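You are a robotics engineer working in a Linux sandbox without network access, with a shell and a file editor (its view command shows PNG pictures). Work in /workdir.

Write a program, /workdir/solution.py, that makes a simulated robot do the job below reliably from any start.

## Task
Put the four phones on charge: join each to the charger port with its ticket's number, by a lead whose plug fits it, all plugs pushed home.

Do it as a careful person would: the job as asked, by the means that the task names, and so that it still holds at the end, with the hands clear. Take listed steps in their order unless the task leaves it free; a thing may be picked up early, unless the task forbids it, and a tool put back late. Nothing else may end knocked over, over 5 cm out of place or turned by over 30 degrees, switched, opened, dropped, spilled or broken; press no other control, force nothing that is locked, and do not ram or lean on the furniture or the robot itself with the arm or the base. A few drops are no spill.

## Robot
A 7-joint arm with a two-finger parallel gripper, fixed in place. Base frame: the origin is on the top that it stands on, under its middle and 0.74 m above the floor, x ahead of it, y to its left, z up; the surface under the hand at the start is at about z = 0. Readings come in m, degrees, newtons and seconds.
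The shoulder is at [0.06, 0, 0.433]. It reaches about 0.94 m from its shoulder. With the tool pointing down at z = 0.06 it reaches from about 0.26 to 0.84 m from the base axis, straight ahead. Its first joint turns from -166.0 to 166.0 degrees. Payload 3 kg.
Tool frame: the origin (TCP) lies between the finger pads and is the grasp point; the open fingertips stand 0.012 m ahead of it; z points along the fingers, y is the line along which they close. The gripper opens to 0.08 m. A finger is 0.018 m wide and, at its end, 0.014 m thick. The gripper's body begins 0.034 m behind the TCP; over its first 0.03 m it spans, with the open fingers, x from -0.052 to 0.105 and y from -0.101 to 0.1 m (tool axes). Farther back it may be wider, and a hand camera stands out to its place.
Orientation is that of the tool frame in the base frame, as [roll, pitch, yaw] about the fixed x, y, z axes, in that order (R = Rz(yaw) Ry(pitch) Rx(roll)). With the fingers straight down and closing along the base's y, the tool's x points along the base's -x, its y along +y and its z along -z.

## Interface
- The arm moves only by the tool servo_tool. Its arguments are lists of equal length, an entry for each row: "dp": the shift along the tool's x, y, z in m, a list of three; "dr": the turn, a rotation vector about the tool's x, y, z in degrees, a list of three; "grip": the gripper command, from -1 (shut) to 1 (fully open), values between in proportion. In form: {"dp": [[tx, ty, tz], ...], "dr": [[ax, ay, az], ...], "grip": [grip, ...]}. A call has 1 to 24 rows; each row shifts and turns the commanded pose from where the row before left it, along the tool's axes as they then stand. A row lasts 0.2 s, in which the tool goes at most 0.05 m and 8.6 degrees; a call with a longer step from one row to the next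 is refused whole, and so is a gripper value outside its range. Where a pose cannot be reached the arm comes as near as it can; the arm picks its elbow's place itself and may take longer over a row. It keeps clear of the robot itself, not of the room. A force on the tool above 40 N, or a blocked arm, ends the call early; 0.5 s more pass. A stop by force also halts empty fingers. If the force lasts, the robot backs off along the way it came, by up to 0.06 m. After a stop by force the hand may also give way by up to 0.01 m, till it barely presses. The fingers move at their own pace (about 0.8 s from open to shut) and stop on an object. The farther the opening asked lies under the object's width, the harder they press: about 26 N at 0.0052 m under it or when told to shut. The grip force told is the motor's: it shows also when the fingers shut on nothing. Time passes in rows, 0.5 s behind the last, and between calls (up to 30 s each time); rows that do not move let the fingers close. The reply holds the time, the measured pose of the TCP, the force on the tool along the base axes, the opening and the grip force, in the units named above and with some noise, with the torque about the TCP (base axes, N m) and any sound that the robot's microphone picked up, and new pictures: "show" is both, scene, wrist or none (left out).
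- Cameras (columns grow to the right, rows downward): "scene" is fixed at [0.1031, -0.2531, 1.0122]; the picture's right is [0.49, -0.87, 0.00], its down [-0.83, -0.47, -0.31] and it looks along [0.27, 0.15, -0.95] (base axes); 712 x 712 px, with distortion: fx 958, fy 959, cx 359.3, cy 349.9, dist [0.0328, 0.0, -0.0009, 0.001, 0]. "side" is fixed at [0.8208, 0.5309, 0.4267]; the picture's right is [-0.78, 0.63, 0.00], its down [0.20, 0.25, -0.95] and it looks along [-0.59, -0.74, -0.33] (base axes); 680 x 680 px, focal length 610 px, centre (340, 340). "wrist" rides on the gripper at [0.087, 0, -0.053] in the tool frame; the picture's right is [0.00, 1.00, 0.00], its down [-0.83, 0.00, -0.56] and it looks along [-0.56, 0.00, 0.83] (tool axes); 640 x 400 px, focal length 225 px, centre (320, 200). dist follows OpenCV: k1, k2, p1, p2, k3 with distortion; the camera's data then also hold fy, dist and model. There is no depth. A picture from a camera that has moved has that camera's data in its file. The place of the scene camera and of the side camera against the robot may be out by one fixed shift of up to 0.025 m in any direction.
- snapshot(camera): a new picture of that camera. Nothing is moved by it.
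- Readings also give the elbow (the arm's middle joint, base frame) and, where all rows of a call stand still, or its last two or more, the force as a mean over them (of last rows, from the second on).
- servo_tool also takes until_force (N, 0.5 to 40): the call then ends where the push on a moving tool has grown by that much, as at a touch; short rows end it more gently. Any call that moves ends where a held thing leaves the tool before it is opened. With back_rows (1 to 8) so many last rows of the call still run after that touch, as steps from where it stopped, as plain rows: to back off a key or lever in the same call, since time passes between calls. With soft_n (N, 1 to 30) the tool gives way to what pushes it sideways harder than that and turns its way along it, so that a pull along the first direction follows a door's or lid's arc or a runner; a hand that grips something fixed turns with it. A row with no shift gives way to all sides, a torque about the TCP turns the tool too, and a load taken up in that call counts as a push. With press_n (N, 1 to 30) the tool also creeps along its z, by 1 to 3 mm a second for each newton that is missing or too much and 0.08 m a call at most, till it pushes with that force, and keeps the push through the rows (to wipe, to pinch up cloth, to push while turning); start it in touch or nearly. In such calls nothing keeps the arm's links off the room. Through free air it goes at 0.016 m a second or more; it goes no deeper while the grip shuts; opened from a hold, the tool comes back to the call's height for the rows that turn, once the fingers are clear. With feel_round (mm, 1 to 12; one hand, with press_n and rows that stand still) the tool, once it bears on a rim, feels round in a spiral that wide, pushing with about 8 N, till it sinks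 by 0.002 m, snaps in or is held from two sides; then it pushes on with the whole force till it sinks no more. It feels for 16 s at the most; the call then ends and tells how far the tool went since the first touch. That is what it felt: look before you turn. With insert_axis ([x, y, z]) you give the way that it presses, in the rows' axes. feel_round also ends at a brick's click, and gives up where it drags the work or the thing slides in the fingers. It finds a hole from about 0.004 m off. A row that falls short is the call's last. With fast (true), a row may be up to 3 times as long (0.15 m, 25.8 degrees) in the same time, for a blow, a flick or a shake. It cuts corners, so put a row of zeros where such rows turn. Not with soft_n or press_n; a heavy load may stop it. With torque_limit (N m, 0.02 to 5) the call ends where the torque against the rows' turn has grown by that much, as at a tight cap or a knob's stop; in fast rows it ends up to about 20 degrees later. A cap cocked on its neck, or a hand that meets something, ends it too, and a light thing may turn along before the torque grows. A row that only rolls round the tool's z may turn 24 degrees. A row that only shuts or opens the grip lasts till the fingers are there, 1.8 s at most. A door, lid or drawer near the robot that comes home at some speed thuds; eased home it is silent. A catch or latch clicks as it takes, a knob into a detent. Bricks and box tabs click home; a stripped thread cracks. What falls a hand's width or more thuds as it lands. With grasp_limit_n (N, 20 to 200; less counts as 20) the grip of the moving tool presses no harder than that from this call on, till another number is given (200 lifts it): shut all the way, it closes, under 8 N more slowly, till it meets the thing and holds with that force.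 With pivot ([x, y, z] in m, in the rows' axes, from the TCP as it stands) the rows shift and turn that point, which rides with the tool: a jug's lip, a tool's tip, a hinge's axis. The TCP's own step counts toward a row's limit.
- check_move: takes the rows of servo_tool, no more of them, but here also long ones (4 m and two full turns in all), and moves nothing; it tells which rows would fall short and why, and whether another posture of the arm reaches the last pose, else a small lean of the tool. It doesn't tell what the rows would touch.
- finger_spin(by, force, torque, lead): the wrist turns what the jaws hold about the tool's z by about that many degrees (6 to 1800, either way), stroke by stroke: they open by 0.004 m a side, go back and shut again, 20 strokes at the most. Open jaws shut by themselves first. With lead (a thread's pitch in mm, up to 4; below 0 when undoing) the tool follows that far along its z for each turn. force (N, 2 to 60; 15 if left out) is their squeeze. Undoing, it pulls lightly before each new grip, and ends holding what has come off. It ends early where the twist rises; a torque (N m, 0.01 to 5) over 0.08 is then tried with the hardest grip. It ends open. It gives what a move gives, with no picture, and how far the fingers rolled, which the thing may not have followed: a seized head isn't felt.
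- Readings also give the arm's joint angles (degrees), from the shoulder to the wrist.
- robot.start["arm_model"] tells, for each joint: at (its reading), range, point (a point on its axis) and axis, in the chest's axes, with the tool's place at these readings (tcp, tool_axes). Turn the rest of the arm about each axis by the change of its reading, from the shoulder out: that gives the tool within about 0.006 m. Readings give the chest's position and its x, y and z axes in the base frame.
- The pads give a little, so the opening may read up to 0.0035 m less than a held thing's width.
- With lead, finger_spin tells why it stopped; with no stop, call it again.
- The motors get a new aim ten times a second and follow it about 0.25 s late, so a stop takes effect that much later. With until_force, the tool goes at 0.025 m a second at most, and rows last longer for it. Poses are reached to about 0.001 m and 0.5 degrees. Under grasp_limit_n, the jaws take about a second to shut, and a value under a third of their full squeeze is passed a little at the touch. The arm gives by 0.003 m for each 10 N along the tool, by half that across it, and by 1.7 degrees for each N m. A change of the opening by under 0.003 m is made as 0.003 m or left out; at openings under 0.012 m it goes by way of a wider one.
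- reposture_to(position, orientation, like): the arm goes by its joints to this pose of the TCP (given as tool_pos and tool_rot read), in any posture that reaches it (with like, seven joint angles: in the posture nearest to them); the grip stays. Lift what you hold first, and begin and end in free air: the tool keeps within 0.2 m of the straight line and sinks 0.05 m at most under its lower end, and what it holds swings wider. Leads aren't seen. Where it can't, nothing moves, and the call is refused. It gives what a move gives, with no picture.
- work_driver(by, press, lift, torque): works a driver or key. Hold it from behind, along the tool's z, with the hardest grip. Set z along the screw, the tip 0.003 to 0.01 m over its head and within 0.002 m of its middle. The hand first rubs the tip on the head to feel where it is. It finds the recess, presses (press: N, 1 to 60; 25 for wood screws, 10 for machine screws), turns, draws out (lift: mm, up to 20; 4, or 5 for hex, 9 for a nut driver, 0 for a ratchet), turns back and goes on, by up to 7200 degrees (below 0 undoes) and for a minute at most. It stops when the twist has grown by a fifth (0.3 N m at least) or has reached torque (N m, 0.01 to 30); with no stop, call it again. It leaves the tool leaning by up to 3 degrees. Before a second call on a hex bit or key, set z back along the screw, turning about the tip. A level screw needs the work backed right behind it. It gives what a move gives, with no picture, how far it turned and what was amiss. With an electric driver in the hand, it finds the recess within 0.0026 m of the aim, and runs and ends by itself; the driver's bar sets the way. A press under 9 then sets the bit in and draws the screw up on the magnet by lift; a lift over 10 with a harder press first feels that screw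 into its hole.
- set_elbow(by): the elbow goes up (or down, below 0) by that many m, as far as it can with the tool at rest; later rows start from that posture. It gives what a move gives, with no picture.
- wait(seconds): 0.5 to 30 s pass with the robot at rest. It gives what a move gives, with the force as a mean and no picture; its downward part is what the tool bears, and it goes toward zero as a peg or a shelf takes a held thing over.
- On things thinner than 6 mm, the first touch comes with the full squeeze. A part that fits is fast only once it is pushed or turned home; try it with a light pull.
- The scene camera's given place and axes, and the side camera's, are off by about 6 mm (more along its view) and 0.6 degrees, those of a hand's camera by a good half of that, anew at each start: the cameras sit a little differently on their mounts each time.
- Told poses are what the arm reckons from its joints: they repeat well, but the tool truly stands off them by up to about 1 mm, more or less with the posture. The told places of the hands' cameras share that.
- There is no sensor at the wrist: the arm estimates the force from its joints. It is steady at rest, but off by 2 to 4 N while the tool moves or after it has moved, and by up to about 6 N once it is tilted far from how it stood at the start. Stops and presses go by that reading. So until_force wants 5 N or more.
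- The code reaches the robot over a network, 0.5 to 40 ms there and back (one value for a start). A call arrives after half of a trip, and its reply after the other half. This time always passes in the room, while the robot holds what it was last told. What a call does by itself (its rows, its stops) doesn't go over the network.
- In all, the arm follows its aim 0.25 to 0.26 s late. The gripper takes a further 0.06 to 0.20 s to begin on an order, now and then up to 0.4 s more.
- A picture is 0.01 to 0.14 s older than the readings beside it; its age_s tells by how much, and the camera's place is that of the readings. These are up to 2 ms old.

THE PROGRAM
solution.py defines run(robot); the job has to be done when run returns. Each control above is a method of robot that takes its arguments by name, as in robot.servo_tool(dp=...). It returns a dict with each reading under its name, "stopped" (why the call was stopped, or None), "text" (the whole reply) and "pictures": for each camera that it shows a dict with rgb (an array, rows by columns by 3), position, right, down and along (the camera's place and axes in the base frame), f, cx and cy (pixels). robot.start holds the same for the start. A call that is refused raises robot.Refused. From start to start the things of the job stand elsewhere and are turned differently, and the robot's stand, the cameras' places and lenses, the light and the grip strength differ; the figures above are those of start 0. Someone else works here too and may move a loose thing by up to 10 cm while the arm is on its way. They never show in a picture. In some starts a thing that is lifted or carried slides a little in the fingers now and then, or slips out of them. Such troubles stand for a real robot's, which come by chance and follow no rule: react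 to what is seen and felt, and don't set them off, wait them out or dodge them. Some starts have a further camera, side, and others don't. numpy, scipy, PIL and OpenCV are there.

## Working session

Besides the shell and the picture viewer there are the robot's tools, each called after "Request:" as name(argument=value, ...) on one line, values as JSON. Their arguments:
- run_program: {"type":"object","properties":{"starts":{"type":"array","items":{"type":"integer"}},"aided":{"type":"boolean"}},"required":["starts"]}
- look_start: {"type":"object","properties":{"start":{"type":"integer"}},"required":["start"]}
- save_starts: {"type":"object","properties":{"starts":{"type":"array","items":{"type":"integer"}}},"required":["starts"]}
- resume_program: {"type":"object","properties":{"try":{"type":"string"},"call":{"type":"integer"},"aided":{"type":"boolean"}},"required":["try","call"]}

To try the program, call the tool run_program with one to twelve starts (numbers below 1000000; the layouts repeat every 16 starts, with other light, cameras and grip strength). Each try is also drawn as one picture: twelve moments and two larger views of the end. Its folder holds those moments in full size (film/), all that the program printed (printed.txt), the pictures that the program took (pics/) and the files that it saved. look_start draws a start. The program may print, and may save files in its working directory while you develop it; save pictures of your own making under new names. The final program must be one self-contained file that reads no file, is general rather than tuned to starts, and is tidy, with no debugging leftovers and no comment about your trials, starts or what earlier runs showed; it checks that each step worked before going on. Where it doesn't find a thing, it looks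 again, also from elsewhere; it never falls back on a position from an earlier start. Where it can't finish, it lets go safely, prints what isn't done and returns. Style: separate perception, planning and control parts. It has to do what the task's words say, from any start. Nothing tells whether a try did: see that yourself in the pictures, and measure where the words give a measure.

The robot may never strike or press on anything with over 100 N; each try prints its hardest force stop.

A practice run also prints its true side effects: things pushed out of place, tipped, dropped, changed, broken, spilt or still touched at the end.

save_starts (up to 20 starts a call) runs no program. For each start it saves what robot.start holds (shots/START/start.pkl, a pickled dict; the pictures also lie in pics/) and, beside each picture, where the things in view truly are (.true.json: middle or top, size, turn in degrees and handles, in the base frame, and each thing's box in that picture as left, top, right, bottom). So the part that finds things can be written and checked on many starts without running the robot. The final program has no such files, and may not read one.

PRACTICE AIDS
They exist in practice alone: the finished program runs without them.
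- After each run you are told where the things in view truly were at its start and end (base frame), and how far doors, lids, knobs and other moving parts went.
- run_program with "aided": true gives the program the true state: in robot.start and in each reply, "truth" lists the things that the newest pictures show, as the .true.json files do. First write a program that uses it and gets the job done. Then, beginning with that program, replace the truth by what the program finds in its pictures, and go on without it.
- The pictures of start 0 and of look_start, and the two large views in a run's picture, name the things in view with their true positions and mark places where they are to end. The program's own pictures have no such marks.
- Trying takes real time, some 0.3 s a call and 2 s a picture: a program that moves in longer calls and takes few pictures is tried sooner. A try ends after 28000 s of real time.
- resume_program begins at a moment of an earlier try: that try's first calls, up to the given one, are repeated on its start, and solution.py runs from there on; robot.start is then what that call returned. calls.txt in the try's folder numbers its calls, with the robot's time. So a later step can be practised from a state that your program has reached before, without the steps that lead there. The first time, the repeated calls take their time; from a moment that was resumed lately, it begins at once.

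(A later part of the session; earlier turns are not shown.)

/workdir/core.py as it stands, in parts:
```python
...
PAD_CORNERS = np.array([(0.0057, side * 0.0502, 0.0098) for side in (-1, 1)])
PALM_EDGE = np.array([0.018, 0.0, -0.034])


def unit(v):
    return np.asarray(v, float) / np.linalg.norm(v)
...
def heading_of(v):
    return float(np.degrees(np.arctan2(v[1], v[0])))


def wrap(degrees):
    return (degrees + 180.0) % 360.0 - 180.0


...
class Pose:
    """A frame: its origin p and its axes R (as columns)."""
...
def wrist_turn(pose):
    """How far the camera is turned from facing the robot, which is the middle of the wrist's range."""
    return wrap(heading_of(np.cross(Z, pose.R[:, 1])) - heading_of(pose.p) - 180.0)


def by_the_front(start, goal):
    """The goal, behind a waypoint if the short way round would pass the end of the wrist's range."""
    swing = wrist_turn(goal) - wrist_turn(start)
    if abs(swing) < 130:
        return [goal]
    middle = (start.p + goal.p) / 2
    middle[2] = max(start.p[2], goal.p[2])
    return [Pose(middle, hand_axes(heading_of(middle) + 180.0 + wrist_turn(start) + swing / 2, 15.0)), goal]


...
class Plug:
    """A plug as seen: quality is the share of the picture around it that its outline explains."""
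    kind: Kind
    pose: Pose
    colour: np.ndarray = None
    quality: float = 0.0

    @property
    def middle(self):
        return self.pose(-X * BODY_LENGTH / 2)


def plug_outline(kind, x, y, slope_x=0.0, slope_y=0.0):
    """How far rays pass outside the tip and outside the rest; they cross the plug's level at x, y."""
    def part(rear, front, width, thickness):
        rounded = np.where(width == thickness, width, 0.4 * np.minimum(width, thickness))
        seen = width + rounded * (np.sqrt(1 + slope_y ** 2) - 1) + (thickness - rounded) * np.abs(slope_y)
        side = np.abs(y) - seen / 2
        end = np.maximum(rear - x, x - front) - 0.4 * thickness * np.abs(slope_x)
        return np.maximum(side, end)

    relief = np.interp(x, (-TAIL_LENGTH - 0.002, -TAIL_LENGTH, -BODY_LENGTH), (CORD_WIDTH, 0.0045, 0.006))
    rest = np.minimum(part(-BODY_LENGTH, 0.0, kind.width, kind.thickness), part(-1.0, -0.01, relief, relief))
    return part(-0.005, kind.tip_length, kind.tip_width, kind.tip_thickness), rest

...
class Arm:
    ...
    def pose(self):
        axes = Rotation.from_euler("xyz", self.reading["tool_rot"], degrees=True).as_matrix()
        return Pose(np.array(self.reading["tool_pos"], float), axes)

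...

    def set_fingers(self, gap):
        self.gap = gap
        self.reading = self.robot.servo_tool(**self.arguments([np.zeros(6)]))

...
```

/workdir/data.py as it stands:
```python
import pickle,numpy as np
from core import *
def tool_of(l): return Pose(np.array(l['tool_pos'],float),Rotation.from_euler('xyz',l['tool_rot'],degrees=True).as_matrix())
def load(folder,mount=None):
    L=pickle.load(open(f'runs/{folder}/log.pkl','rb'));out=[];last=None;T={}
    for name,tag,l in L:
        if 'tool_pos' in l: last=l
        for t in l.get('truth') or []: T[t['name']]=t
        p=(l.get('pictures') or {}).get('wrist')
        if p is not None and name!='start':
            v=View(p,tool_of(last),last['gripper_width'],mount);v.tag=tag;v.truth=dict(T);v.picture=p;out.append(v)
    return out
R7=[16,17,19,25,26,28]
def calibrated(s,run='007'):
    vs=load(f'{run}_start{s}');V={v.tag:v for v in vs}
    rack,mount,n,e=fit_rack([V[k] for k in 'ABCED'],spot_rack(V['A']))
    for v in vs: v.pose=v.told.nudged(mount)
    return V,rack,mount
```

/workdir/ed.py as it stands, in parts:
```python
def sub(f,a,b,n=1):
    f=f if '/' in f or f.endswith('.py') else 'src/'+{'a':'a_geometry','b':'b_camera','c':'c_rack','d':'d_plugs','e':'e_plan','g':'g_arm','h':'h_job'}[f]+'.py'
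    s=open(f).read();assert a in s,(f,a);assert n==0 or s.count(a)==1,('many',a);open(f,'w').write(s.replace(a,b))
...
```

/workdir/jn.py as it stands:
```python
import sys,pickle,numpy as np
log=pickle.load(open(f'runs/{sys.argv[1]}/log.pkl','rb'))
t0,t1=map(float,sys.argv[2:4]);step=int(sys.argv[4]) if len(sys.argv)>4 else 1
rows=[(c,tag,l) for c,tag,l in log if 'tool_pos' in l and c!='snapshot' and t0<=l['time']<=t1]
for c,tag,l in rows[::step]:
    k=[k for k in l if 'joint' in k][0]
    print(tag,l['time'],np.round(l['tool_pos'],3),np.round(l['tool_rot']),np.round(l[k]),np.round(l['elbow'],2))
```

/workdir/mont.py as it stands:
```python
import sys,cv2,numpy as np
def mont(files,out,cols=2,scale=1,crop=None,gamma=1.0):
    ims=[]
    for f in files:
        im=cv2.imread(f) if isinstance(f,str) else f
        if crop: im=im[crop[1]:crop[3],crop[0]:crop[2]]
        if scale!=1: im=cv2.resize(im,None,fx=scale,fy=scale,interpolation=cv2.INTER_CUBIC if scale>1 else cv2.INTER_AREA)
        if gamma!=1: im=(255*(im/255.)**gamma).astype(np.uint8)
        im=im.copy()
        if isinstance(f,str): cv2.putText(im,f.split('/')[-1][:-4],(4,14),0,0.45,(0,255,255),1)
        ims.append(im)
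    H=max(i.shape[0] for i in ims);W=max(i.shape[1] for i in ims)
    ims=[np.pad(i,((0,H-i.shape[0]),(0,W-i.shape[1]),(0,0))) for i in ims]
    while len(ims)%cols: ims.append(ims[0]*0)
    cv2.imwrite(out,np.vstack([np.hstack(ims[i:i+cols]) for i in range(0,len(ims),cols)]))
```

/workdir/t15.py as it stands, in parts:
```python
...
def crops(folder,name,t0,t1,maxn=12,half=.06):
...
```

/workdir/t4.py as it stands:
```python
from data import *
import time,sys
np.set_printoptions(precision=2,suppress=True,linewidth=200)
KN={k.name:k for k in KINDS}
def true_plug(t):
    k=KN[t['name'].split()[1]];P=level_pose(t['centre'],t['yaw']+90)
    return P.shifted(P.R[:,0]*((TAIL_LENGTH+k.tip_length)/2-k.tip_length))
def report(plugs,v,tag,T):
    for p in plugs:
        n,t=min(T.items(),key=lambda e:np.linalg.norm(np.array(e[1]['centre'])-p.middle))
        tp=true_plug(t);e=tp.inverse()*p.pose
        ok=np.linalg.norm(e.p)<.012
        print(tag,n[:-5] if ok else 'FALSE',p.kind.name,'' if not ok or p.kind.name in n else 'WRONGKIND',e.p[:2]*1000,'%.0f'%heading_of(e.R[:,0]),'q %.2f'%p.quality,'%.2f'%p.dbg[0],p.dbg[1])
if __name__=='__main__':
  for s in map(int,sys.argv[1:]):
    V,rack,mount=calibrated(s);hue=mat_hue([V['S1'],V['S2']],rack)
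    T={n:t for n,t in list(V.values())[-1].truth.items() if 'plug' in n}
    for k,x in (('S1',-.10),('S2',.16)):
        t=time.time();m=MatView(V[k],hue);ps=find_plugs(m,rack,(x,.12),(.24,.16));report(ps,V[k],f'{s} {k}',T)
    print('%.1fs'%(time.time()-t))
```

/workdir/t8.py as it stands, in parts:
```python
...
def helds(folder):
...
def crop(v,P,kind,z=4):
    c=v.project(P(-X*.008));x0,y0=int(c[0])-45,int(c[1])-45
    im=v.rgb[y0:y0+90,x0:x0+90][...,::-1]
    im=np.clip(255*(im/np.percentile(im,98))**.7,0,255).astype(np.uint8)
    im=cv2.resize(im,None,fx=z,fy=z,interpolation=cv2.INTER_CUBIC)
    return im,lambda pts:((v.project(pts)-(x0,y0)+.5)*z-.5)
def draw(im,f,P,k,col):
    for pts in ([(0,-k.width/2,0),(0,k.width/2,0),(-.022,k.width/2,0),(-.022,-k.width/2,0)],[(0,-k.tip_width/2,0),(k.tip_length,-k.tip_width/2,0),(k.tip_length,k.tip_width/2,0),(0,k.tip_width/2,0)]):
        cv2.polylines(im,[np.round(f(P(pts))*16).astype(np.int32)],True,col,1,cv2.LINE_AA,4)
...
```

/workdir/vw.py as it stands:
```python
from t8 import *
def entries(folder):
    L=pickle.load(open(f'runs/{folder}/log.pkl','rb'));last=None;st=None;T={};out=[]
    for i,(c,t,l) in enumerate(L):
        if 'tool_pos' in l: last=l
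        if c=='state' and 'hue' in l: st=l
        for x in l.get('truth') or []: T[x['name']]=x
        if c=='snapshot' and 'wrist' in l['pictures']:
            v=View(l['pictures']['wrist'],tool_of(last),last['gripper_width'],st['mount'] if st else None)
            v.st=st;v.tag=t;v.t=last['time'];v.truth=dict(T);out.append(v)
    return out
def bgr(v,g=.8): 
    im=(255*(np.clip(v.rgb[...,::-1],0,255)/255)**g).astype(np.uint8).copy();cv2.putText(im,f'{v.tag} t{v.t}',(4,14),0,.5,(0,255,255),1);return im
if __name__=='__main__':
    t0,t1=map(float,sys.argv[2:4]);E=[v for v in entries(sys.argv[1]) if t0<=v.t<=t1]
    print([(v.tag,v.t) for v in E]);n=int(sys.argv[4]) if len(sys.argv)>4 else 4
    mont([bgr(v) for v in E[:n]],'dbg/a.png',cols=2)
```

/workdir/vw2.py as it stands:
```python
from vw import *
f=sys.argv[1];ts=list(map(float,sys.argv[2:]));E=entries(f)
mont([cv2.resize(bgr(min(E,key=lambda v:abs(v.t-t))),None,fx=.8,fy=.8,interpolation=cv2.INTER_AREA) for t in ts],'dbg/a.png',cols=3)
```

View /workdir/dbg/a.png

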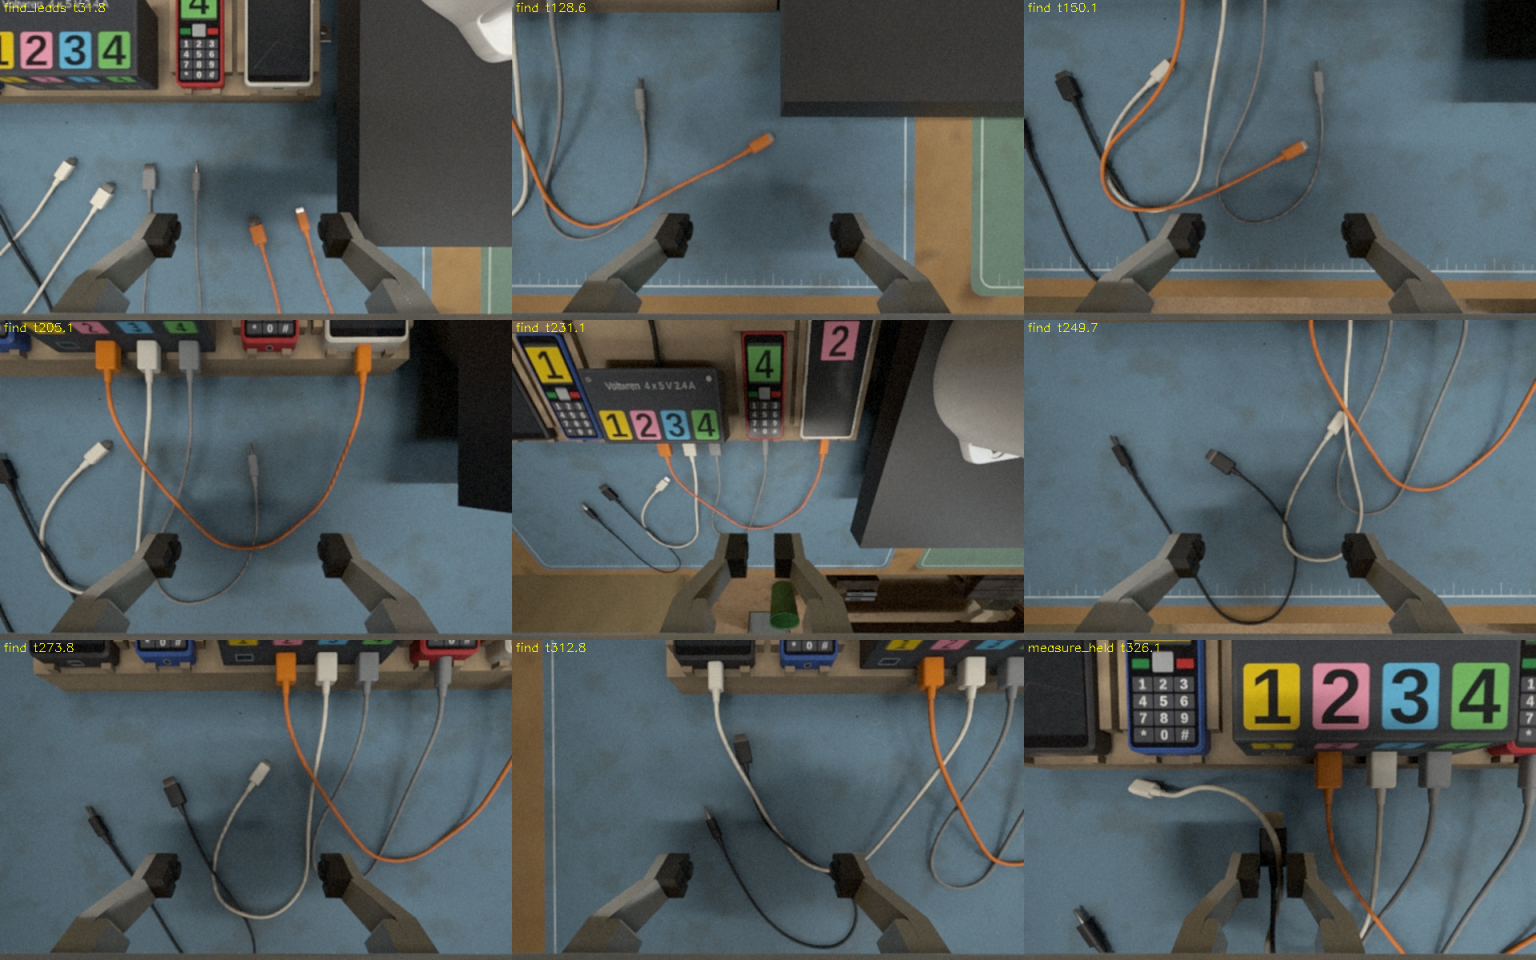

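```bash
cd /workdir; sed -n '/^201 /,/^260 /p' runs/013_start61/log.txt | grep -v "^[0-9]* \(find\|tow\|take\) \(t\|snap\)" | cut -c1-170; grep -n "^2\(1[4-7]\|5[5-8]\) " runs/013_start61/log.txt | cut -c1-150;  OMP_NUM_THREADS=1 python3 vw2.py 013_start61 18 118 172 193 213 278 300 337 400
```

```text
>> advance [End(flat,[10, -13])] call 201 t 275.3
<< find  = [mat,Plug(flat,[0.5094, 0.2623, 0.004],-101,q0.95)]
213 touch_mat t 289.8 [0.5095, 0.2669, 0.0194] [180.0, -7.8, -100.7] F [0.4, -0.2, 0.8] w 0.0194  
214 touch_mat t 292.9 [0.5096, 0.2673, 0.0135] [180.0, -7.8, -100.7] F [1.3, -0.6, 1.2] w 0.0194  stopped in row 12: the force on the tool changed by as much as was ask
<< touch_mat  = 0.0004
<< take [End(flat,[10, -13]),Grip(lean 8,h-101,along 0,cost 0.4),[0.0098,0.0128],0.0010] = None
>> advance [End(flat,[10, -13])] call 219 t 297.5
<< find  = [mat,Plug(flat,[0.508, 0.2627, 0.004],-101,q0.95)]
>> tow [End(flat,[10, -13]),mat,Plug(flat,[0.508, 0.2627, 0.004],-101,q0.95)] call 222 t 299.3
225 touch_mat t 307.2 [0.531, 0.3451, 0.0193] [-179.9, -5.9, -131.7] F [-0.1, -2.6, 0.0] w 0.0128  
226 touch_mat t 309.4 [0.531, 0.3451, 0.0162] [-180.0, -6.0, -131.7] F [-1.5, -2.4, 2.2] w 0.0128  stopped in row 8: the force on the tool changed by as much as was aske
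<< touch_mat  = 0.0033
<< take [End(flat,[10, -13]),Grip(lean 6,h-131,along 14,cost 1.6),[0.0012,0.0075],0.0005] = None
>> advance [End(flat,[10, -13])] call 229 t 312.1
<< find  = [mat,Plug(flat,[0.5067, 0.2622, 0.004],-98,q0.96)]
>> tow [End(flat,[10, -13]),mat,Plug(flat,[0.5067, 0.2622, 0.004],-98,q0.96)] call 232 t 314.5
235 touch_mat t 323.0 [0.5456, 0.3526, 0.019] [179.9, -6.0, -164.7] F [-1.1, 0.2, 1.1] w 0.0128  
236 touch_mat t 326.1 [0.5456, 0.3525, 0.0134] [-180.0, -6.0, -164.7] F [-1.2, 0.6, 1.2] w 0.0128  stopped in row 13: the force on the tool changed by as much as was ask
<< touch_mat  = 0.0005
<< take [End(flat,[10, -13]),Grip(lean 6,h-165,along 18,cost 1.8),[0.0012,0.0075],0.0005] = 0.0000
>> advance [End(flat,[10, -13])] call 243 t 334.3
<< find  = [mat,Plug(flat,[0.5228, 0.2631, 0.004],175,q0.96)]
254 touch_mat t 348.3 [0.5272, 0.2625, 0.0188] [-179.9, -7.8, -156.8] F [-0.9, -1.2, 1.8] w 0.0292  
255 touch_mat t 351.4 [0.5275, 0.2628, 0.0136] [-179.9, -7.8, -156.8] F [-1.1, -0.9, 0.7] w 0.0292  stopped in row 12: the force on the tool changed by as much as was ask
<< touch_mat  = 0.0005
195:214 touch_mat t 292.9 [0.5096, 0.2673, 0.0135] [180.0, -7.8, -100.7] F [1.3, -0.6, 1.2] w 0.0194  stopped in row 12: the force on the tool changed
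197:215 take t 293.6 [0.5097, 0.2672, 0.0145] [-179.9, -7.8, -100.7] F [1.7, -0.6, 1.0] w 0.0194  
198:216 take t 294.6 [0.5097, 0.2672, 0.0145] [-179.9, -7.8, -100.7] F [1.5, -0.6, 1.2] w 0.0086  
199:217 take t 295.5 [0.5097, 0.2672, 0.0145] [-179.9, -7.8, -100.7] F [1.4, -0.5, 0.9] w 0.0187  
237:255 touch_mat t 351.4 [0.5275, 0.2628, 0.0136] [-179.9, -7.8, -156.8] F [-1.1, -0.9, 0.7] w 0.0292  stopped in row 12: the force on the tool chang
239:256 take t 352.1 [0.5273, 0.2628, 0.0146] [-179.9, -7.8, -156.8] F [-0.8, -0.7, 0.0] w 0.0292  
240:257 take t 353.3 [0.5273, 0.2628, 0.0146] [-179.8, -7.8, -156.8] F [-1.2, -0.9, -0.2] w 0.0088  
241:258 take t 354.2 [0.5273, 0.2628, 0.0146] [-179.9, -7.8, -156.8] F [-1.3, -0.7, -0.2] w 0.0299  
```

View /workdir/dbg/a.png

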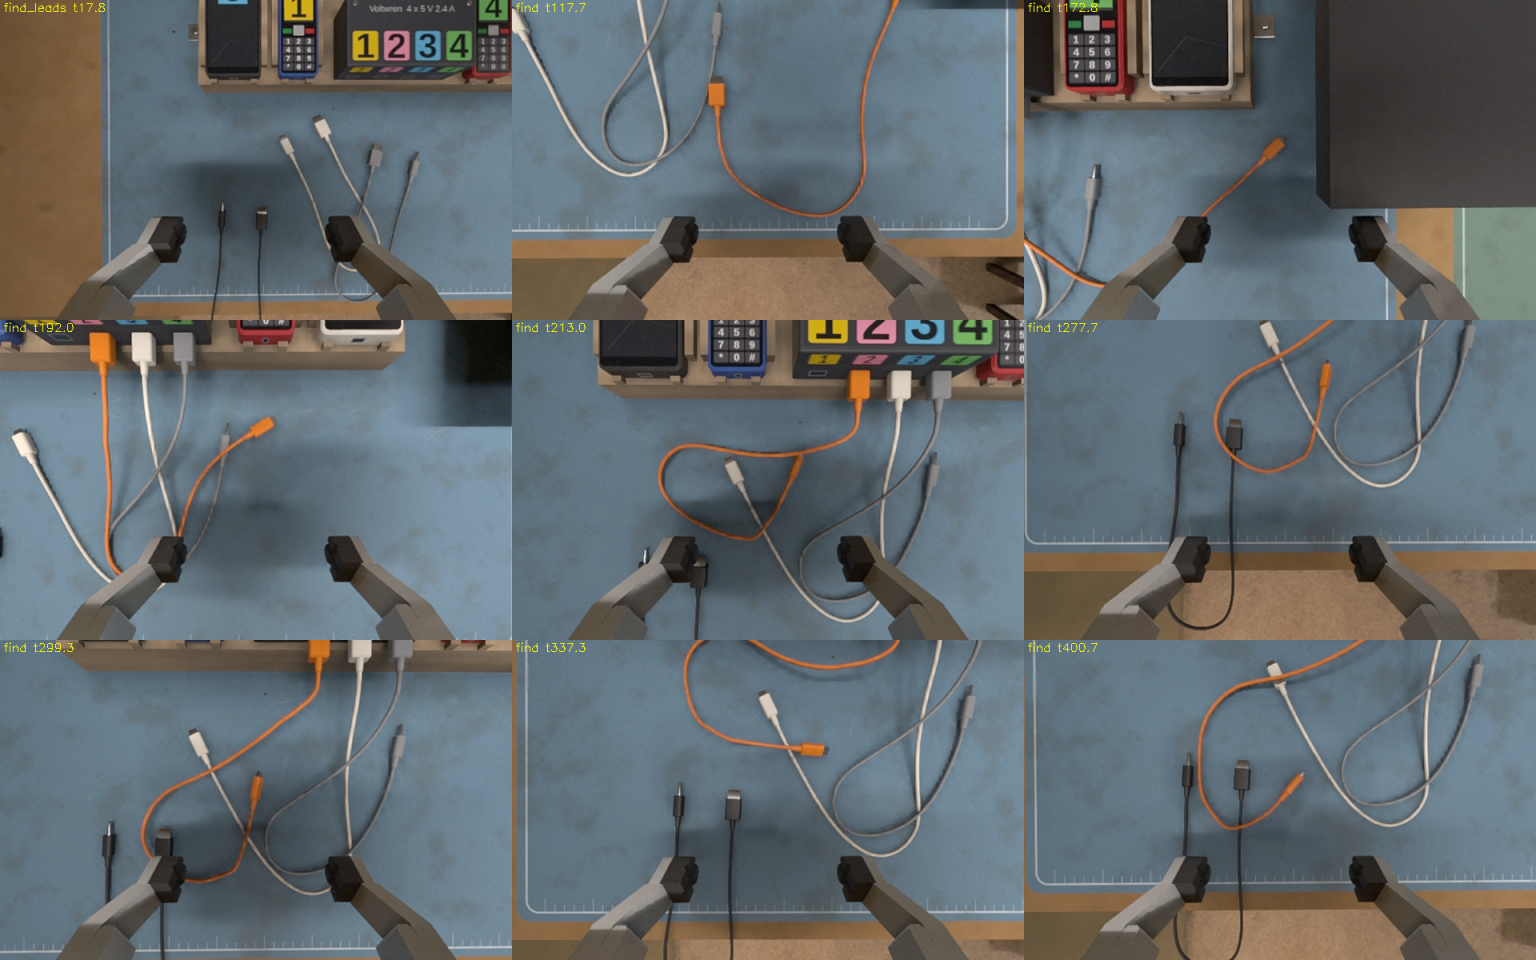

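```bash
cd /workdir; cat ins.py | head -30; cat t8.py; python3 ins.py 013_start48 013_start56 | cut -c1-400 | head -60
```

```text
from t4 import *
import pickle
def tries(folder):
    L=pickle.load(open(f'runs/{folder}/log.pkl','rb'));st=None;out=[]
    for i,(c,t,l) in enumerate(L):
        if c=='state' and t=='plug_in':
            st=l;k=KN[st['kind']];held=Pose(*st['held']);rack=Pose(*st['rack']);seat=rack*level_pose(st['seat'],-90);cur=[];out.append((i,k,st['seat'],held,cur));first=True
        elif t=='plug_in' and 'tool_pos' in l:
            P=seat.inverse()*tool_of(l)*held;tip=P(X*k.tip_length)*1000
            x=min((x for x in l.get('truth') or [] if 'plug' in x['name']),key=lambda x:np.linalg.norm(np.array(x['centre'])-tool_of(l).p),default=None)
            if first and x: cur.append('[tilt %d h%d dz%.1f]'%(x['tilt'],round(1000*np.diff(x['foot_top_z'])[0]),1000*(np.mean(x['foot_top_z'])-(tool_of(l)*held)(-X*.012)[2])));first=False
            if l['stopped'] or l.get('heard'):
                cur.append('%.1f(%.1f,%.1f)%s'%(*tip,'S' if 'snap' in str(l.get('heard')) else ''))
    return out
if __name__=='__main__':
  for f in sys.argv[1:]:
    for i,k,s,held,cur in tries(f): print(i,k.name,'X%.0f'%(s[0]*1000),' '.join(cur[:9]+(['..%d..'%(len(cur)-10),cur[-1]] if len(cur)>10 else cur[9:])))
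from t7 import *
import pickle
def helds(folder):
    L=pickle.load(open(f'runs/{folder}/log.pkl','rb'));last=None;st=None;out=[]
    for i,(c,t,l) in enumerate(L):
        if 'tool_pos' in l: last=l
        if c=='state' and t=='measure_held': st=l
        if c=='snapshot' and t=='measure_held':
            v=View(l['pictures']['wrist'],tool_of(last),last['gripper_width'],st['mount'])
            out.append((i,v,st,l.get('truth')))
    return out
def crop(v,P,kind,z=4):
    c=v.project(P(-X*.008));x0,y0=int(c[0])-45,int(c[1])-45
    im=v.rgb[y0:y0+90,x0:x0+90][...,::-1]
    im=np.clip(255*(im/np.percentile(im,98))**.7,0,255).astype(np.uint8)
    im=cv2.resize(im,None,fx=z,fy=z,interpolation=cv2.INTER_CUBIC)
    return im,lambda pts:((v.project(pts)-(x0,y0)+.5)*z-.5)
def draw(im,f,P,k,col):
    for pts in ([(0,-k.width/2,0),(0,k.width/2,0),(-.022,k.width/2,0),(-.022,-k.width/2,0)],[(0,-k.tip_width/2,0),(k.tip_length,-k.tip_width/2,0),(k.tip_length,k.tip_width/2,0),(0,k.tip_width/2,0)]):
        cv2.polylines(im,[np.round(f(P(pts))*16).astype(np.int32)],True,col,1,cv2.LINE_AA,4)
if __name__=='__main__':
    H=helds(sys.argv[1]);ims=[]
    for j in map(int,sys.argv[2:]):
        i,v,st,T=H[j];k=KN[st['kind']];held=Pose(*st['held'])
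        m=MatView(v,st['hue']);p=fit_plug(m,k,v.tool*held,(0.002,0.001,0,0,0,0))
        im,f=crop(v,v.tool*held,k);raw=im.copy();draw(im,f,p.pose,k,(0,0,255))
        print(j,i,k.name,held.p*1000,(v.tool.inverse()*p.pose).p*1000,'q %.2f'%p.quality,st['mount'][:3]*1000,np.degrees(st['mount'][3:]))
        ims+=[np.vstack([raw,im])]
    print(len(H))
    mont(ims,'dbg/a.png',cols=len(ims))
28 wide X-51 [tilt 89 h9 dz0.1] -0.2(3.4,-0.6) -0.3(0.1,0.5) -0.2(0.4,-0.1) 0.8(-0.1,-0.4) 9.0(-0.1,-0.9)S
52 wide X-17 [tilt 90 h9 dz0.1] 0.0(3.7,0.1) 1.8(-0.3,0.4) 9.0(0.0,0.2)S
72 wide X17 [tilt 90 h9 dz-0.2] 0.4(2.6,-0.1) 2.3(0.1,-0.1) 9.7(-0.2,0.1)S
111 flat X197 [tilt 92 h13 dz-0.2] -0.3(3.2,0.9) 0.2(-0.6,-0.3) 0.0(-0.6,-0.3) 0.1(-0.2,-0.2) 0.1(-0.2,-0.1) 0.1(0.4,0.7) 0.1(-0.1,-1.0) -0.6(-0.9,0.5) ..7.. 0.4(1.1,-1.7)
162 flat X197 [tilt 90 h9 dz0.1] 2.7(2.1,-0.3) 5.4(-0.0,-0.1) 9.3(-0.2,-0.2)S
178 flat X-197 [tilt 90 h9 dz0.1] -1.1(3.9,0.5) 1.1(0.6,0.3) 5.5(0.4,0.6)S
237 round X-118 [tilt 87 h12 dz0.3] 0.8(3.3,0.0) 1.8(-0.3,-0.3) 15.1(0.2,-0.4)S
28 wide X-17 [tilt 90 h9 dz-0.2] -0.5(2.6,0.3) 1.1(0.0,0.5) 8.5(-0.2,0.5)S
48 wide X-51 [tilt 90 h8 dz-0.4] 0.8(3.7,0.0) 0.3(-0.2,0.2) 0.5(0.4,0.1) 0.3(-0.2,-0.3) 2.3(0.2,-0.9) 5.8(-0.1,-0.7) 9.9(-0.0,-0.8)S
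75 wide X17 [tilt 90 h9 dz-0.3] 0.7(2.6,0.4) 3.4(-0.1,0.7) 9.7(-0.3,0.7)S
106 flat X197 [tilt 84 h13 dz1.3] 0.3(3.5,0.2) 2.4(-0.1,0.5) 2.5(-0.1,0.5) 2.6(-0.0,-0.1) 2.7(-0.0,-0.2) 2.6(0.0,-0.2) 2.7(0.0,-0.3) 2.8(-0.0,-1.0) ..15.. 0.5(1.2,1.7)
165 flat X197 [tilt 90 h9 dz-0.9] 2.1(3.9,-0.3) 5.0(-0.3,0.1) 8.7(0.1,0.4)S
181 flat X-197 [tilt 92 h9 dz-0.4] -0.9(3.7,-0.6) 1.0(-0.2,-0.9) 5.9(-0.5,-0.4)S
201 flat X197 [tilt 90 h8 dz-0.4] -1.6(3.6,-0.4) 0.9(0.3,0.1) 5.0(0.3,0.2)S
221 round X-118 [tilt 90 h8 dz-0.6] -0.2(3.8,0.0) 8.9(-0.3,0.5) 13.6(-0.2,0.1)S
```

```bash
cd /workdir; cat > hp.py <<'E'
from t8 import *
ims=[]
for a in sys.argv[1:]:
    f,js=a.split(':');H=helds(f)
    for j in map(int,js.split(',')):
        i,v,st,T=H[j];k=KN[st['kind']];held=Pose(*st['held'])
        im,fn=crop(v,v.tool*held,k);draw(im,fn,v.tool*held,k,(0,0,255));cv2.putText(im,f'{f[-2:]} {j}',(4,14),0,.5,(0,255,255),1);ims.append(im)
mont(ims,'dbg/a.png',cols=4)
E
OMP_NUM_THREADS=1 python3 hp.py 013_start48:3,4,5 013_start56:3,4,5 013_start51:3,4; grep "take t" runs/013_start48/log.txt | awk '{print $1,$4,$NF}' | tr '\n' ';'; echo;  grep "carry t" runs/013_start48/log.txt runs/013_start56/log.txt | awk '{print $1,$4,$(NF)}' | tr '\n' ';'
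```

```text
37 36.8 0.0234;40 41.2 0.0234;41 42.1 0.0149;65 74.1 0.0229;68 79.0 0.0229;69 79.9 0.0149;89 104.8 0.0232;92 109.4 0.0232;93 110.5 0.0149;157 141.3 0.0127;160 146.0 0.0127;161 146.9 0.0019;177 163.3 0.0238;180 168.1 0.0238;181 169.1 0.0106;233 238.6 0.0184;236 243.4 0.0184;237 244.3 0.0106;271 297.8 0.0124;272 299.1 0.0124;275 304.0 0.0124;276 304.9 0.0021;293 326.4 0.013;296 330.9 0.013;297 332.1 0.0016;307 345.2 0.0133;310 349.9 0.0133;311 351.0 0.0015;324 362.0 0.0163;327 367.0 0.0163;328 368.1 0.0084;
runs/013_start48/log.txt:44 45.8 0.0149;runs/013_start48/log.txt:72 83.6 0.0149;runs/013_start48/log.txt:96 115.0 0.0149;runs/013_start48/log.txt:184 174.9 0.0106;runs/013_start48/log.txt:240 248.6 0.0106;runs/013_start48/log.txt:257 272.8 0.0039;runs/013_start48/log.txt:331 373.2 0.0084;runs/013_start56/log.txt:44 47.2 0.015;runs/013_start56/log.txt:68 74.4 0.015;runs/013_start56/log.txt:99 115.0 0.015;runs/013_start56/log.txt:138 167.6 0.0111;runs/013_start56/log.txt:202 257.5 0.0111;runs/013_start56/log.txt:218 280.9 0.0044;runs/013_start56/log.txt:242 312.0 0.0111;runs/013_start56/log.txt:266 338.4 0.0085;
```

View /workdir/dbg/a.png

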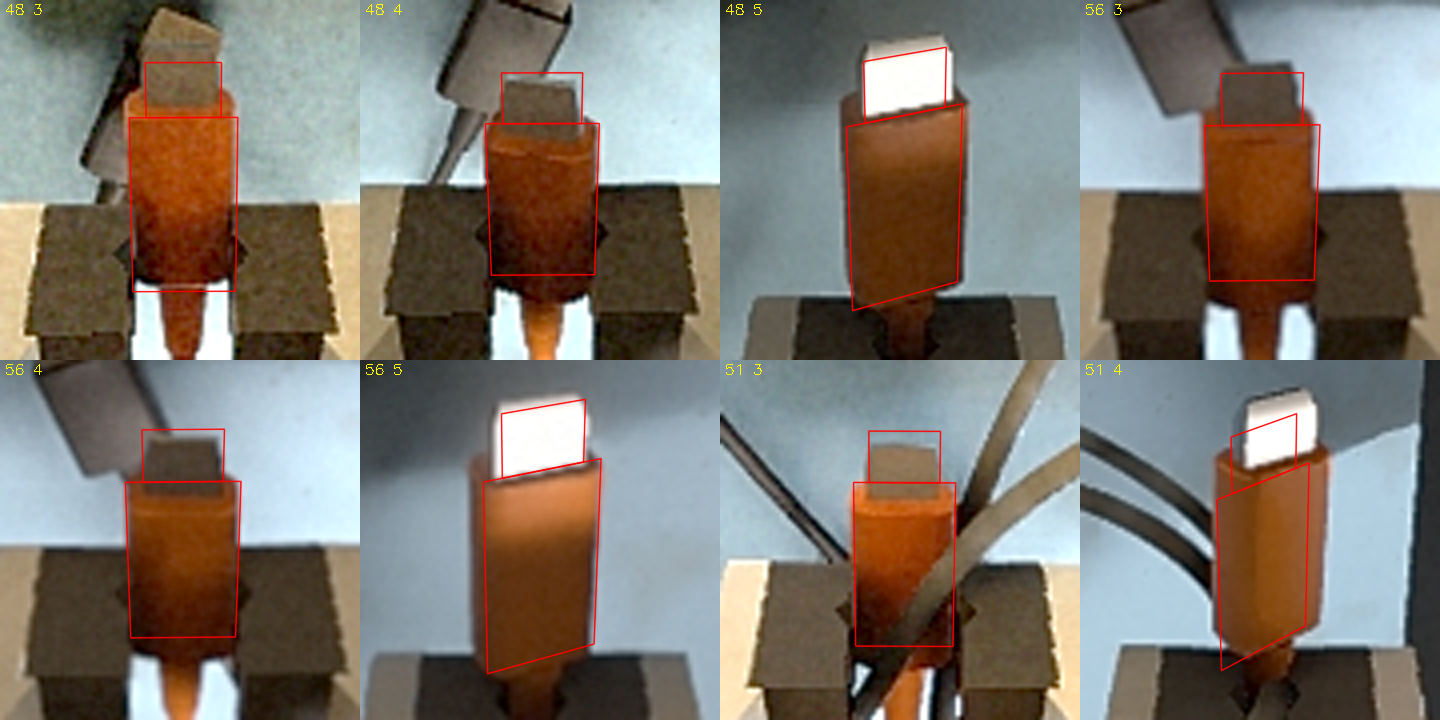

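```bash
cd /workdir; python3 ins.py 013_start50 013_start51 013_start53 013_start54 013_start57 013_start61 | cut -c1-230; grep -h "stopped" runs/01[0-3]*/log.txt | grep -v "force on the tool changed" | cut -c1-220 | head; grep -l "slip\|slid" runs/*/printed.txt runs/*/calls.txt 2>/dev/null | head
```

```text
30 wide X-51 [tilt 90 h8 dz-0.1] 0.4(3.3,-0.0) 2.4(0.4,0.5) 9.3(0.7,0.6)S
50 wide X-17 [tilt 90 h9 dz0.3] -0.2(3.0,0.4) -0.7(-0.0,0.3) -0.6(-0.0,0.2) 2.8(0.2,-0.4) 8.8(0.4,-0.2)S
74 wide X17 [tilt 90 h9 dz-0.5] 0.2(3.9,0.1) 1.4(0.5,0.8) 9.3(0.6,0.8)S
94 flat X197 [tilt 90 h8 dz-0.8] 0.4(3.7,0.1) 3.9(-0.0,0.5) 7.0(0.1,0.3)S
110 flat X-196 [tilt 90 h8 dz0.3] 1.2(3.0,-0.4) 2.4(-0.3,-0.3) 7.9(-0.5,-0.3)S
149 round X-118 [tilt 93 h11 dz-0.2] 0.4(3.7,0.4) 7.7(0.2,-0.7) 14.3(0.8,-0.5)S
169 flat X197 [tilt 90 h8 dz-1.0] 0.1(3.7,-1.0) -1.1(0.1,0.6) 2.6(0.1,-0.0) 6.6(0.8,0.3)S
191 wide X51 [tilt 90 h8 dz-0.2] -0.3(3.9,-0.4) -0.2(0.6,0.4) 3.9(0.3,0.5) 8.9(0.5,0.5)S
213 round X118 [tilt 93 h11 dz-1.6] 0.2(3.6,-0.1) 7.7(0.2,0.1) 11.3(0.1,0.3) 14.2(0.8,0.2)S
28 wide X-17 [tilt 90 h9 dz-0.2] -0.4(3.4,0.4) 1.2(0.3,0.5) 9.3(0.0,0.6)S
48 wide X-51 [tilt 90 h9 dz-0.5] 0.1(3.5,0.4) 2.9(0.3,0.3) 9.2(0.3,0.4)S
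139 wide X17 [tilt 89 h9 dz0.2] 0.3(3.1,-0.3) 1.7(0.8,-0.5) 9.3(0.9,0.3)S
229 flat X197 [tilt 93 h11 dz0.7] 2.0(4.2,0.1) 2.0(0.4,0.1) 2.1(-0.1,-0.2) 1.9(-0.3,0.7) 4.0(-0.2,-1.4) 8.7(-0.0,-0.8)S
257 flat X-197 [tilt 88 h10 dz-1.0] -1.9(4.1,-0.3) -1.7(0.4,0.3) -1.7(-0.0,0.3) -1.9(-0.0,-0.7) -1.6(-0.1,0.8) -1.8(-0.3,-0.0) -1.8(0.7,-0.9) -1.6(-0.5,-1.0) ..7.. -1.6(0.1,-2.0)
326 flat X197 [tilt 90 h8 dz-0.4] 0.7(2.8,0.0) 3.9(-0.3,-0.1) 7.8(-0.5,0.3)S
490 wide X51 [tilt 82 h15 dz0.5] 0.8(3.3,-0.6) 1.1(0.0,0.5) 0.8(0.2,-0.9) 1.2(-0.6,0.2) 1.0(0.6,0.3) 0.8(-0.6,-1.0) 2.5(0.2,2.1) 2.9(0.2,2.0) ..6.. 10.6(0.1,0.8)S
530 round X118 [tilt 92 h11 dz-0.4] -0.2(3.7,0.2) 9.2(0.4,-0.6) 13.9(0.3,0.2)S
40 wide X-17 [tilt 90 h9 dz0.1] 0.5(3.3,0.0) 2.3(-0.1,0.0) 9.6(-0.4,0.3)S
60 wide X-51 [tilt 90 h9 dz0.1] 0.8(3.5,-0.3) 3.5(-0.3,0.2) 9.9(-0.6,0.3)S
80 wide X17 [tilt 92 h10 dz0.6] 0.6(3.9,-0.6) 2.0(-0.3,-0.5) 9.4(-0.3,-0.2)S
121 flat X197 [tilt 90 h7 dz-0.1] 0.7(2.9,0.3) 3.4(-0.3,0.1) 7.0(-0.4,-0.1)S
137 flat X-197 [tilt 91 h8 dz-0.4] 0.4(2.8,-0.1) 1.6(0.1,-0.1) 6.8(-0.3,-0.1)S
157 flat X196 [tilt 90 h8 dz0.2] -0.5(2.8,-0.5) 2.4(0.0,-0.5) 6.1(0.1,-0.2)S
179 round X-118 [tilt 92 h10 dz-0.4] 0.5(3.5,0.0) 9.8(-0.3,-0.5) 14.4(0.3,0.0)S
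30 wide X-51 [tilt 90 h9 dz0.3] 1.0(4.0,-0.3) 2.4(0.5,-0.1) 10.2(0.6,-0.2)S
50 wide X-17 [tilt 90 h9 dz0.3] 0.2(3.6,-0.5) 1.7(0.8,0.3) 9.5(0.6,0.1)S
70 wide X17 [tilt 90 h9 dz0.5] 0.0(2.8,-0.1) 1.9(0.4,0.4) 11.5(0.3,1.5)S
101 flat X197 [tilt 91 h8 dz-1.0] 0.5(3.5,-0.2) 3.2(0.1,-0.1) 7.2(0.4,0.2)S
117 flat X-197 [tilt 91 h9 dz0.1] 0.2(3.2,0.2) 1.2(0.1,-0.2) 7.0(0.7,-0.5)S
137 round X-118 [tilt 92 h10 dz-0.4] -0.0(3.2,0.8) 9.0(-0.0,-0.1) 14.1(0.3,-0.1)S
180 flat X198 [tilt 90 h8 dz-0.5] -0.6(3.4,0.1) 1.9(-0.4,0.2) 2.0(-0.6,0.1) 2.0(-0.0,0.2) 2.2(-0.2,0.3) 2.1(-0.5,-0.6) 6.2(-0.2,-0.6)S
206 wide X51 [tilt 85 h15 dz-0.3] -4.7(3.2,-0.4) -4.8(0.3,0.7) -4.5(0.1,0.2) -4.5(-0.0,-0.3) -4.4(0.2,-1.4) -4.3(-1.1,-0.4) -4.1(-0.5,1.7) -4.3(0.9,-0.2) ..9.. 14.4(1.3,2.7)
428 round X118 [tilt 90 h9 dz-0.5] 0.9(2.7,-0.3) 10.1(0.2,0.2) 15.0(0.1,0.0)S
40 wide X-51 [tilt 90 h9 dz-0.3] -0.2(4.1,0.3) 1.0(0.4,0.3) 8.8(0.2,0.3)S
60 wide X-17 [tilt 90 h9 dz0.1] 0.7(4.0,0.5) 1.9(-0.1,0.3) 9.6(-0.3,0.4)S
183 flat X197 [tilt 89 h8 dz-0.0] 1.4(3.9,-0.2) 1.6(0.8,0.3) 1.6(0.6,-0.1) 2.4(-0.3,0.2) 2.0(-0.1,-0.8) 1.3(0.3,1.0) 4.0(-0.7,-0.5) 8.3(-0.6,-0.7)S
209 flat X-198 [tilt 92 h10 dz-0.5] -0.9(3.7,-1.3) 1.5(-0.4,-0.6) 5.8(-0.2,-0.9)S
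240 round X-118 [tilt 92 h10 dz-0.3] 0.9(4.5,-0.7) 8.5(0.1,-0.2) 14.8(0.1,-0.1)S
260 flat X197 [tilt 93 h10 dz-0.3] -0.2(3.3,-0.0) 1.6(0.3,-0.0) 2.9(0.3,-0.4) 6.7(0.6,-0.4)S
281 wide X51 [tilt 90 h9 dz0.1] -0.8(3.4,-0.3) 0.4(-0.1,0.3) 8.2(0.1,-0.2)S
301 round X118 [tilt 90 h9 dz-0.5] 1.2(3.8,0.5) 2.9(-0.3,0.6) 15.3(-0.2,0.7)S
28 wide X-51 [tilt 90 h9 dz-0.1] 0.6(4.0,-0.0) 2.4(0.4,0.3) 10.0(0.5,0.4)S
48 wide X-17 [tilt 90 h8 dz0.1] -0.1(3.5,-0.5) 2.1(-0.2,0.5) 9.6(0.3,0.1)S
92 wide X17 [tilt 90 h9 dz-0.3] 0.8(3.1,-0.2) 2.7(-0.1,0.3) 10.9(0.2,0.2)S
239 round X-118 [tilt 93 h11 dz-0.5] 1.5(3.8,-0.2) 10.3(0.1,-0.3) 15.1(0.3,-0.4)S
259 flat X197 [tilt 91 h8 dz-0.2] 0.6(3.1,0.3) 3.2(-0.5,-0.1) 7.1(-0.5,-0.1)S
290 wide X51 [tilt 91 h9 dz0.0] 1.3(3.5,0.2) 4.7(0.4,0.4) 10.5(0.4,0.4)S
310 round X118 [tilt 90 h9 dz-0.9] 1.9(2.8,0.9) 10.9(0.2,0.4) 15.9(0.1,0.6)S
327 touch_mat t 514.0 [0.4427, -0.1362, 0.013] [179.9, -6.1, 165.1] F [0.5, -1.3, 0.3] w 0.0129  stopped in row 8: the force on the tool passed its limit at 40 N (the 
426 touch_mat t 753.9 [0.443, -0.1372, 0.013] [179.9, -6.1, 166.0] F [-0.1, -1.1, 1.3] w 0.0135  stopped in row 8: the force on the tool passed its limit at 40 N (the 
49 touch_mat t 74.0 [0.4629, 0.2089, 0.0137] [-179.7, -8.1, -87.3] F [1.1, -1.0, 2.4] w 0.0194  stopped in row 8: the force on the tool passed its limit at 40 N (the 
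987 touch_mat t 2040.2 [0.5445, 0.2165, 0.0138] [-179.9, -8.1, -70.5] F [1.4, 0.4, 2.7] w 0.0227  stopped in row 7: the force on the tool passed its limit at 40 N (the 
126 plug_in t 157.6 [0.4226, 0.145, 0.0496] [-179.6, -6.1, -89.5] F [-1.6, 1.0, 0.2] w 0.0149  stopped in row 6: the force on the tool passed its limit at 44 N (the 
164 plug_in t 208.6 [0.6367, 0.1443, 0.046] [-179.8, -6.0, -89.5] F [-1.2, 2.9, -3.6] w 0.0109  stopped in row 6: the force on the tool passed its limit at 42 N (the 
192 touch_mat t 242.8 [0.3413, 0.2125, 0.014] [180.0, -7.9, -106.6] F [-1.2, 1.8, -1.4] w 0.0158  stopped in row 9: the force on the tool passed its limit at 40 N (the 
267 plug_in t 347.5 [0.6358, 0.1445, 0.046] [-179.7, -6.3, -89.1] F [-0.7, 3.4, -3.3] w 0.0109  stopped in row 6: the force on the tool passed its limit at 43 N (the 
328 touch_mat t 411.5 [0.4214, 0.2377, 0.0134] [180.0, -8.0, -71.0] F [0.1, 0.2, 0.3] w 0.0187  stopped in row 9: the force on the tool passed its limit at 40 N (the 
57 touch_mat t 101.6 [0.4389, 0.0731, 0.0136] [180.0, -8.0, -117.9] F [-0.2, 0.8, -0.2] w 0.0224  stopped in row 11: the force on the tool passed its limit at 40 N (the
```

```bash
cd /workdir; cp -r src src_v13; cat ed.py
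python3 - <<'E'
from ed import *
sub('a','''    """How far the camera is turned from facing the robot, which is the middle of the wrist's range."""
    return wrap(heading_of(np.cross(Z, pose.R[:, 1])) - heading_of(pose.p) - 180.0)''','''    """How far the hand is turned from the middle of the wrist's range."""
    return wrap(heading_of(np.cross(Z, pose.R[:, 1])) - heading_of(pose.p) - WRIST_MIDDLE)''')
sub('a','heading_of(middle) + 180.0 + wrist_turn(start)','heading_of(middle) + WRIST_MIDDLE + wrist_turn(start)')
sub('a','''PALM_EDGE = np.array([0.018, 0.0, -0.034])
''','''PALM_EDGE = np.array([0.018, 0.0, -0.034])
# The camera's heading, from the arm's own, with the last joint in the middle of its range; and how far it turns.
WRIST_MIDDLE, WRIST_RANGE = 225.0, 150.0
''')
sub('g','''    def set_fingers(self, gap):''','''    @property
    def is_twisted(self):
        """Whether the upper arm or the forearm has rolled so far that joints may soon reach their ends."""
        joints = self.reading["joint angles"]
        return abs(joints[2]) > 45 or abs(joints[4]) > 60

    def untwist(self, goal):
        """Goes by the joints, in free air, to a pose in the plain posture: elbow up and forearm not rolled."""
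        like = [heading_of(goal.p), 0.0, 0.0, 135.0, 0.0, 30.0, 180.0 - WRIST_MIDDLE - wrist_turn(goal)]
        angles = Rotation.from_matrix(goal.R).as_euler("xyz", degrees=True)
        try:
            self.reading = self.robot.reposture_to(position=goal.p.tolist(), orientation=angles.tolist(), like=like)
        except self.robot.Refused:
            return
        self.aim = self.pose

    def set_fingers(self, gap):''')
E
grep -n "wrist_turn" src/*.py; cat t7.py | head -20; cat t4.py | head -12
```

```text
def sub(f,a,b,n=1):
    f=f if '/' in f or f.endswith('.py') else 'src/'+{'a':'a_geometry','b':'b_camera','c':'c_rack','d':'d_plugs','e':'e_plan','g':'g_arm','h':'h_job'}[f]+'.py'
    s=open(f).read();assert a in s,(f,a);assert n==0 or s.count(a)==1,('many',a);open(f,'w').write(s.replace(a,b))
def cut(f,a,b,new):
    f='src/'+{'a':'a_geometry','b':'b_camera','c':'c_rack','d':'d_plugs','e':'e_plan','g':'g_arm','h':'h_job'}[f]+'.py'
    s=open(f).read();i=s.index(a);j=s.index(b,i) if b else len(s);open(f,'w').write(s[:i]+new+s[j:])
src/a_geometry.py:114:def wrist_turn(pose):
src/a_geometry.py:121:    swing = wrist_turn(goal) - wrist_turn(start)
src/a_geometry.py:126:    return [Pose(middle, hand_axes(heading_of(middle) + WRIST_MIDDLE + wrist_turn(start) + swing / 2, 15.0)), goal]
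src/e_plan.py:181:        if clutter < 0.05 and abs(wrist_turn(hand)) < 160 and has_room(hand, opening, rack, taken):
src/e_plan.py:197:                if abs(wrist_turn(hand)) < 155 and has_room(hand, opening, rack, taken):
src/g_arm.py:82:        like = [heading_of(goal.p), 0.0, 0.0, 135.0, 0.0, 30.0, 180.0 - WRIST_MIDDLE - wrist_turn(goal)]
src/h_job.py:254:            if has_room(hand, 0.02, self.rack, self.taken) and abs(wrist_turn(hand)) < 155 and self.arm.can_reach(*path):
from t4 import *
from mont import mont
ims=[]
def patch(v,m,p,txt=''):
    g=plane_grid(np.array([-.012,0,0]),-Y,-X,(.022,.036),.0003)
    a=v.sample(p.pose(g))[...,::-1].astype(np.uint8)
    c=np.repeat((np.clip(v.sample(p.pose(g),m.cover)*.8+.15,0,1)*255).astype(np.uint8)[...,None],3,2)
    c[~v.shows(p.pose(g)),0]=255
    d=np.minimum(*plug_outline(p.kind,g[...,0],g[...,1]));c[np.abs(d)<.00016]=(0,0,255)
    cv2.putText(a,'%.2f '%p.quality+txt,(2,14),0,.45,(0,255,255),1)
    return np.vstack([a,c])
if __name__=='__main__':
  for s,ks in ((17,['S1']),(25,['S1','grey wide']),(26,['S1','white wide','black round'])):
    V,rack,mount=calibrated(s);hue=mat_hue([V['S1'],V['S2']],rack)
    T={n:t for n,t in list(V.values())[-1].truth.items() if 'plug' in n}
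    for k in ks:
        v=V[k];c=rack.inverse()(v.pose.p);half=(.24,.16) if k[0]=='S' else (.09,.07)
        m=MatView(v,hue)
        for p in find_plugs(m,rack,c[:2]+(0,.02*(k[0]=='S')),half):
            n,t=min(T.items(),key=lambda e:np.linalg.norm(np.array(e[1]['centre'])-p.middle))
from data import *
import time,sys
np.set_printoptions(precision=2,suppress=True,linewidth=200)
KN={k.name:k for k in KINDS}
def true_plug(t):
    k=KN[t['name'].split()[1]];P=level_pose(t['centre'],t['yaw']+90)
    return P.shifted(P.R[:,0]*((TAIL_LENGTH+k.tip_length)/2-k.tip_length))
def report(plugs,v,tag,T):
    for p in plugs:
        n,t=min(T.items(),key=lambda e:np.linalg.norm(np.array(e[1]['centre'])-p.middle))
        tp=true_plug(t);e=tp.inverse()*p.pose
        ok=np.linalg.norm(e.p)<.012
```

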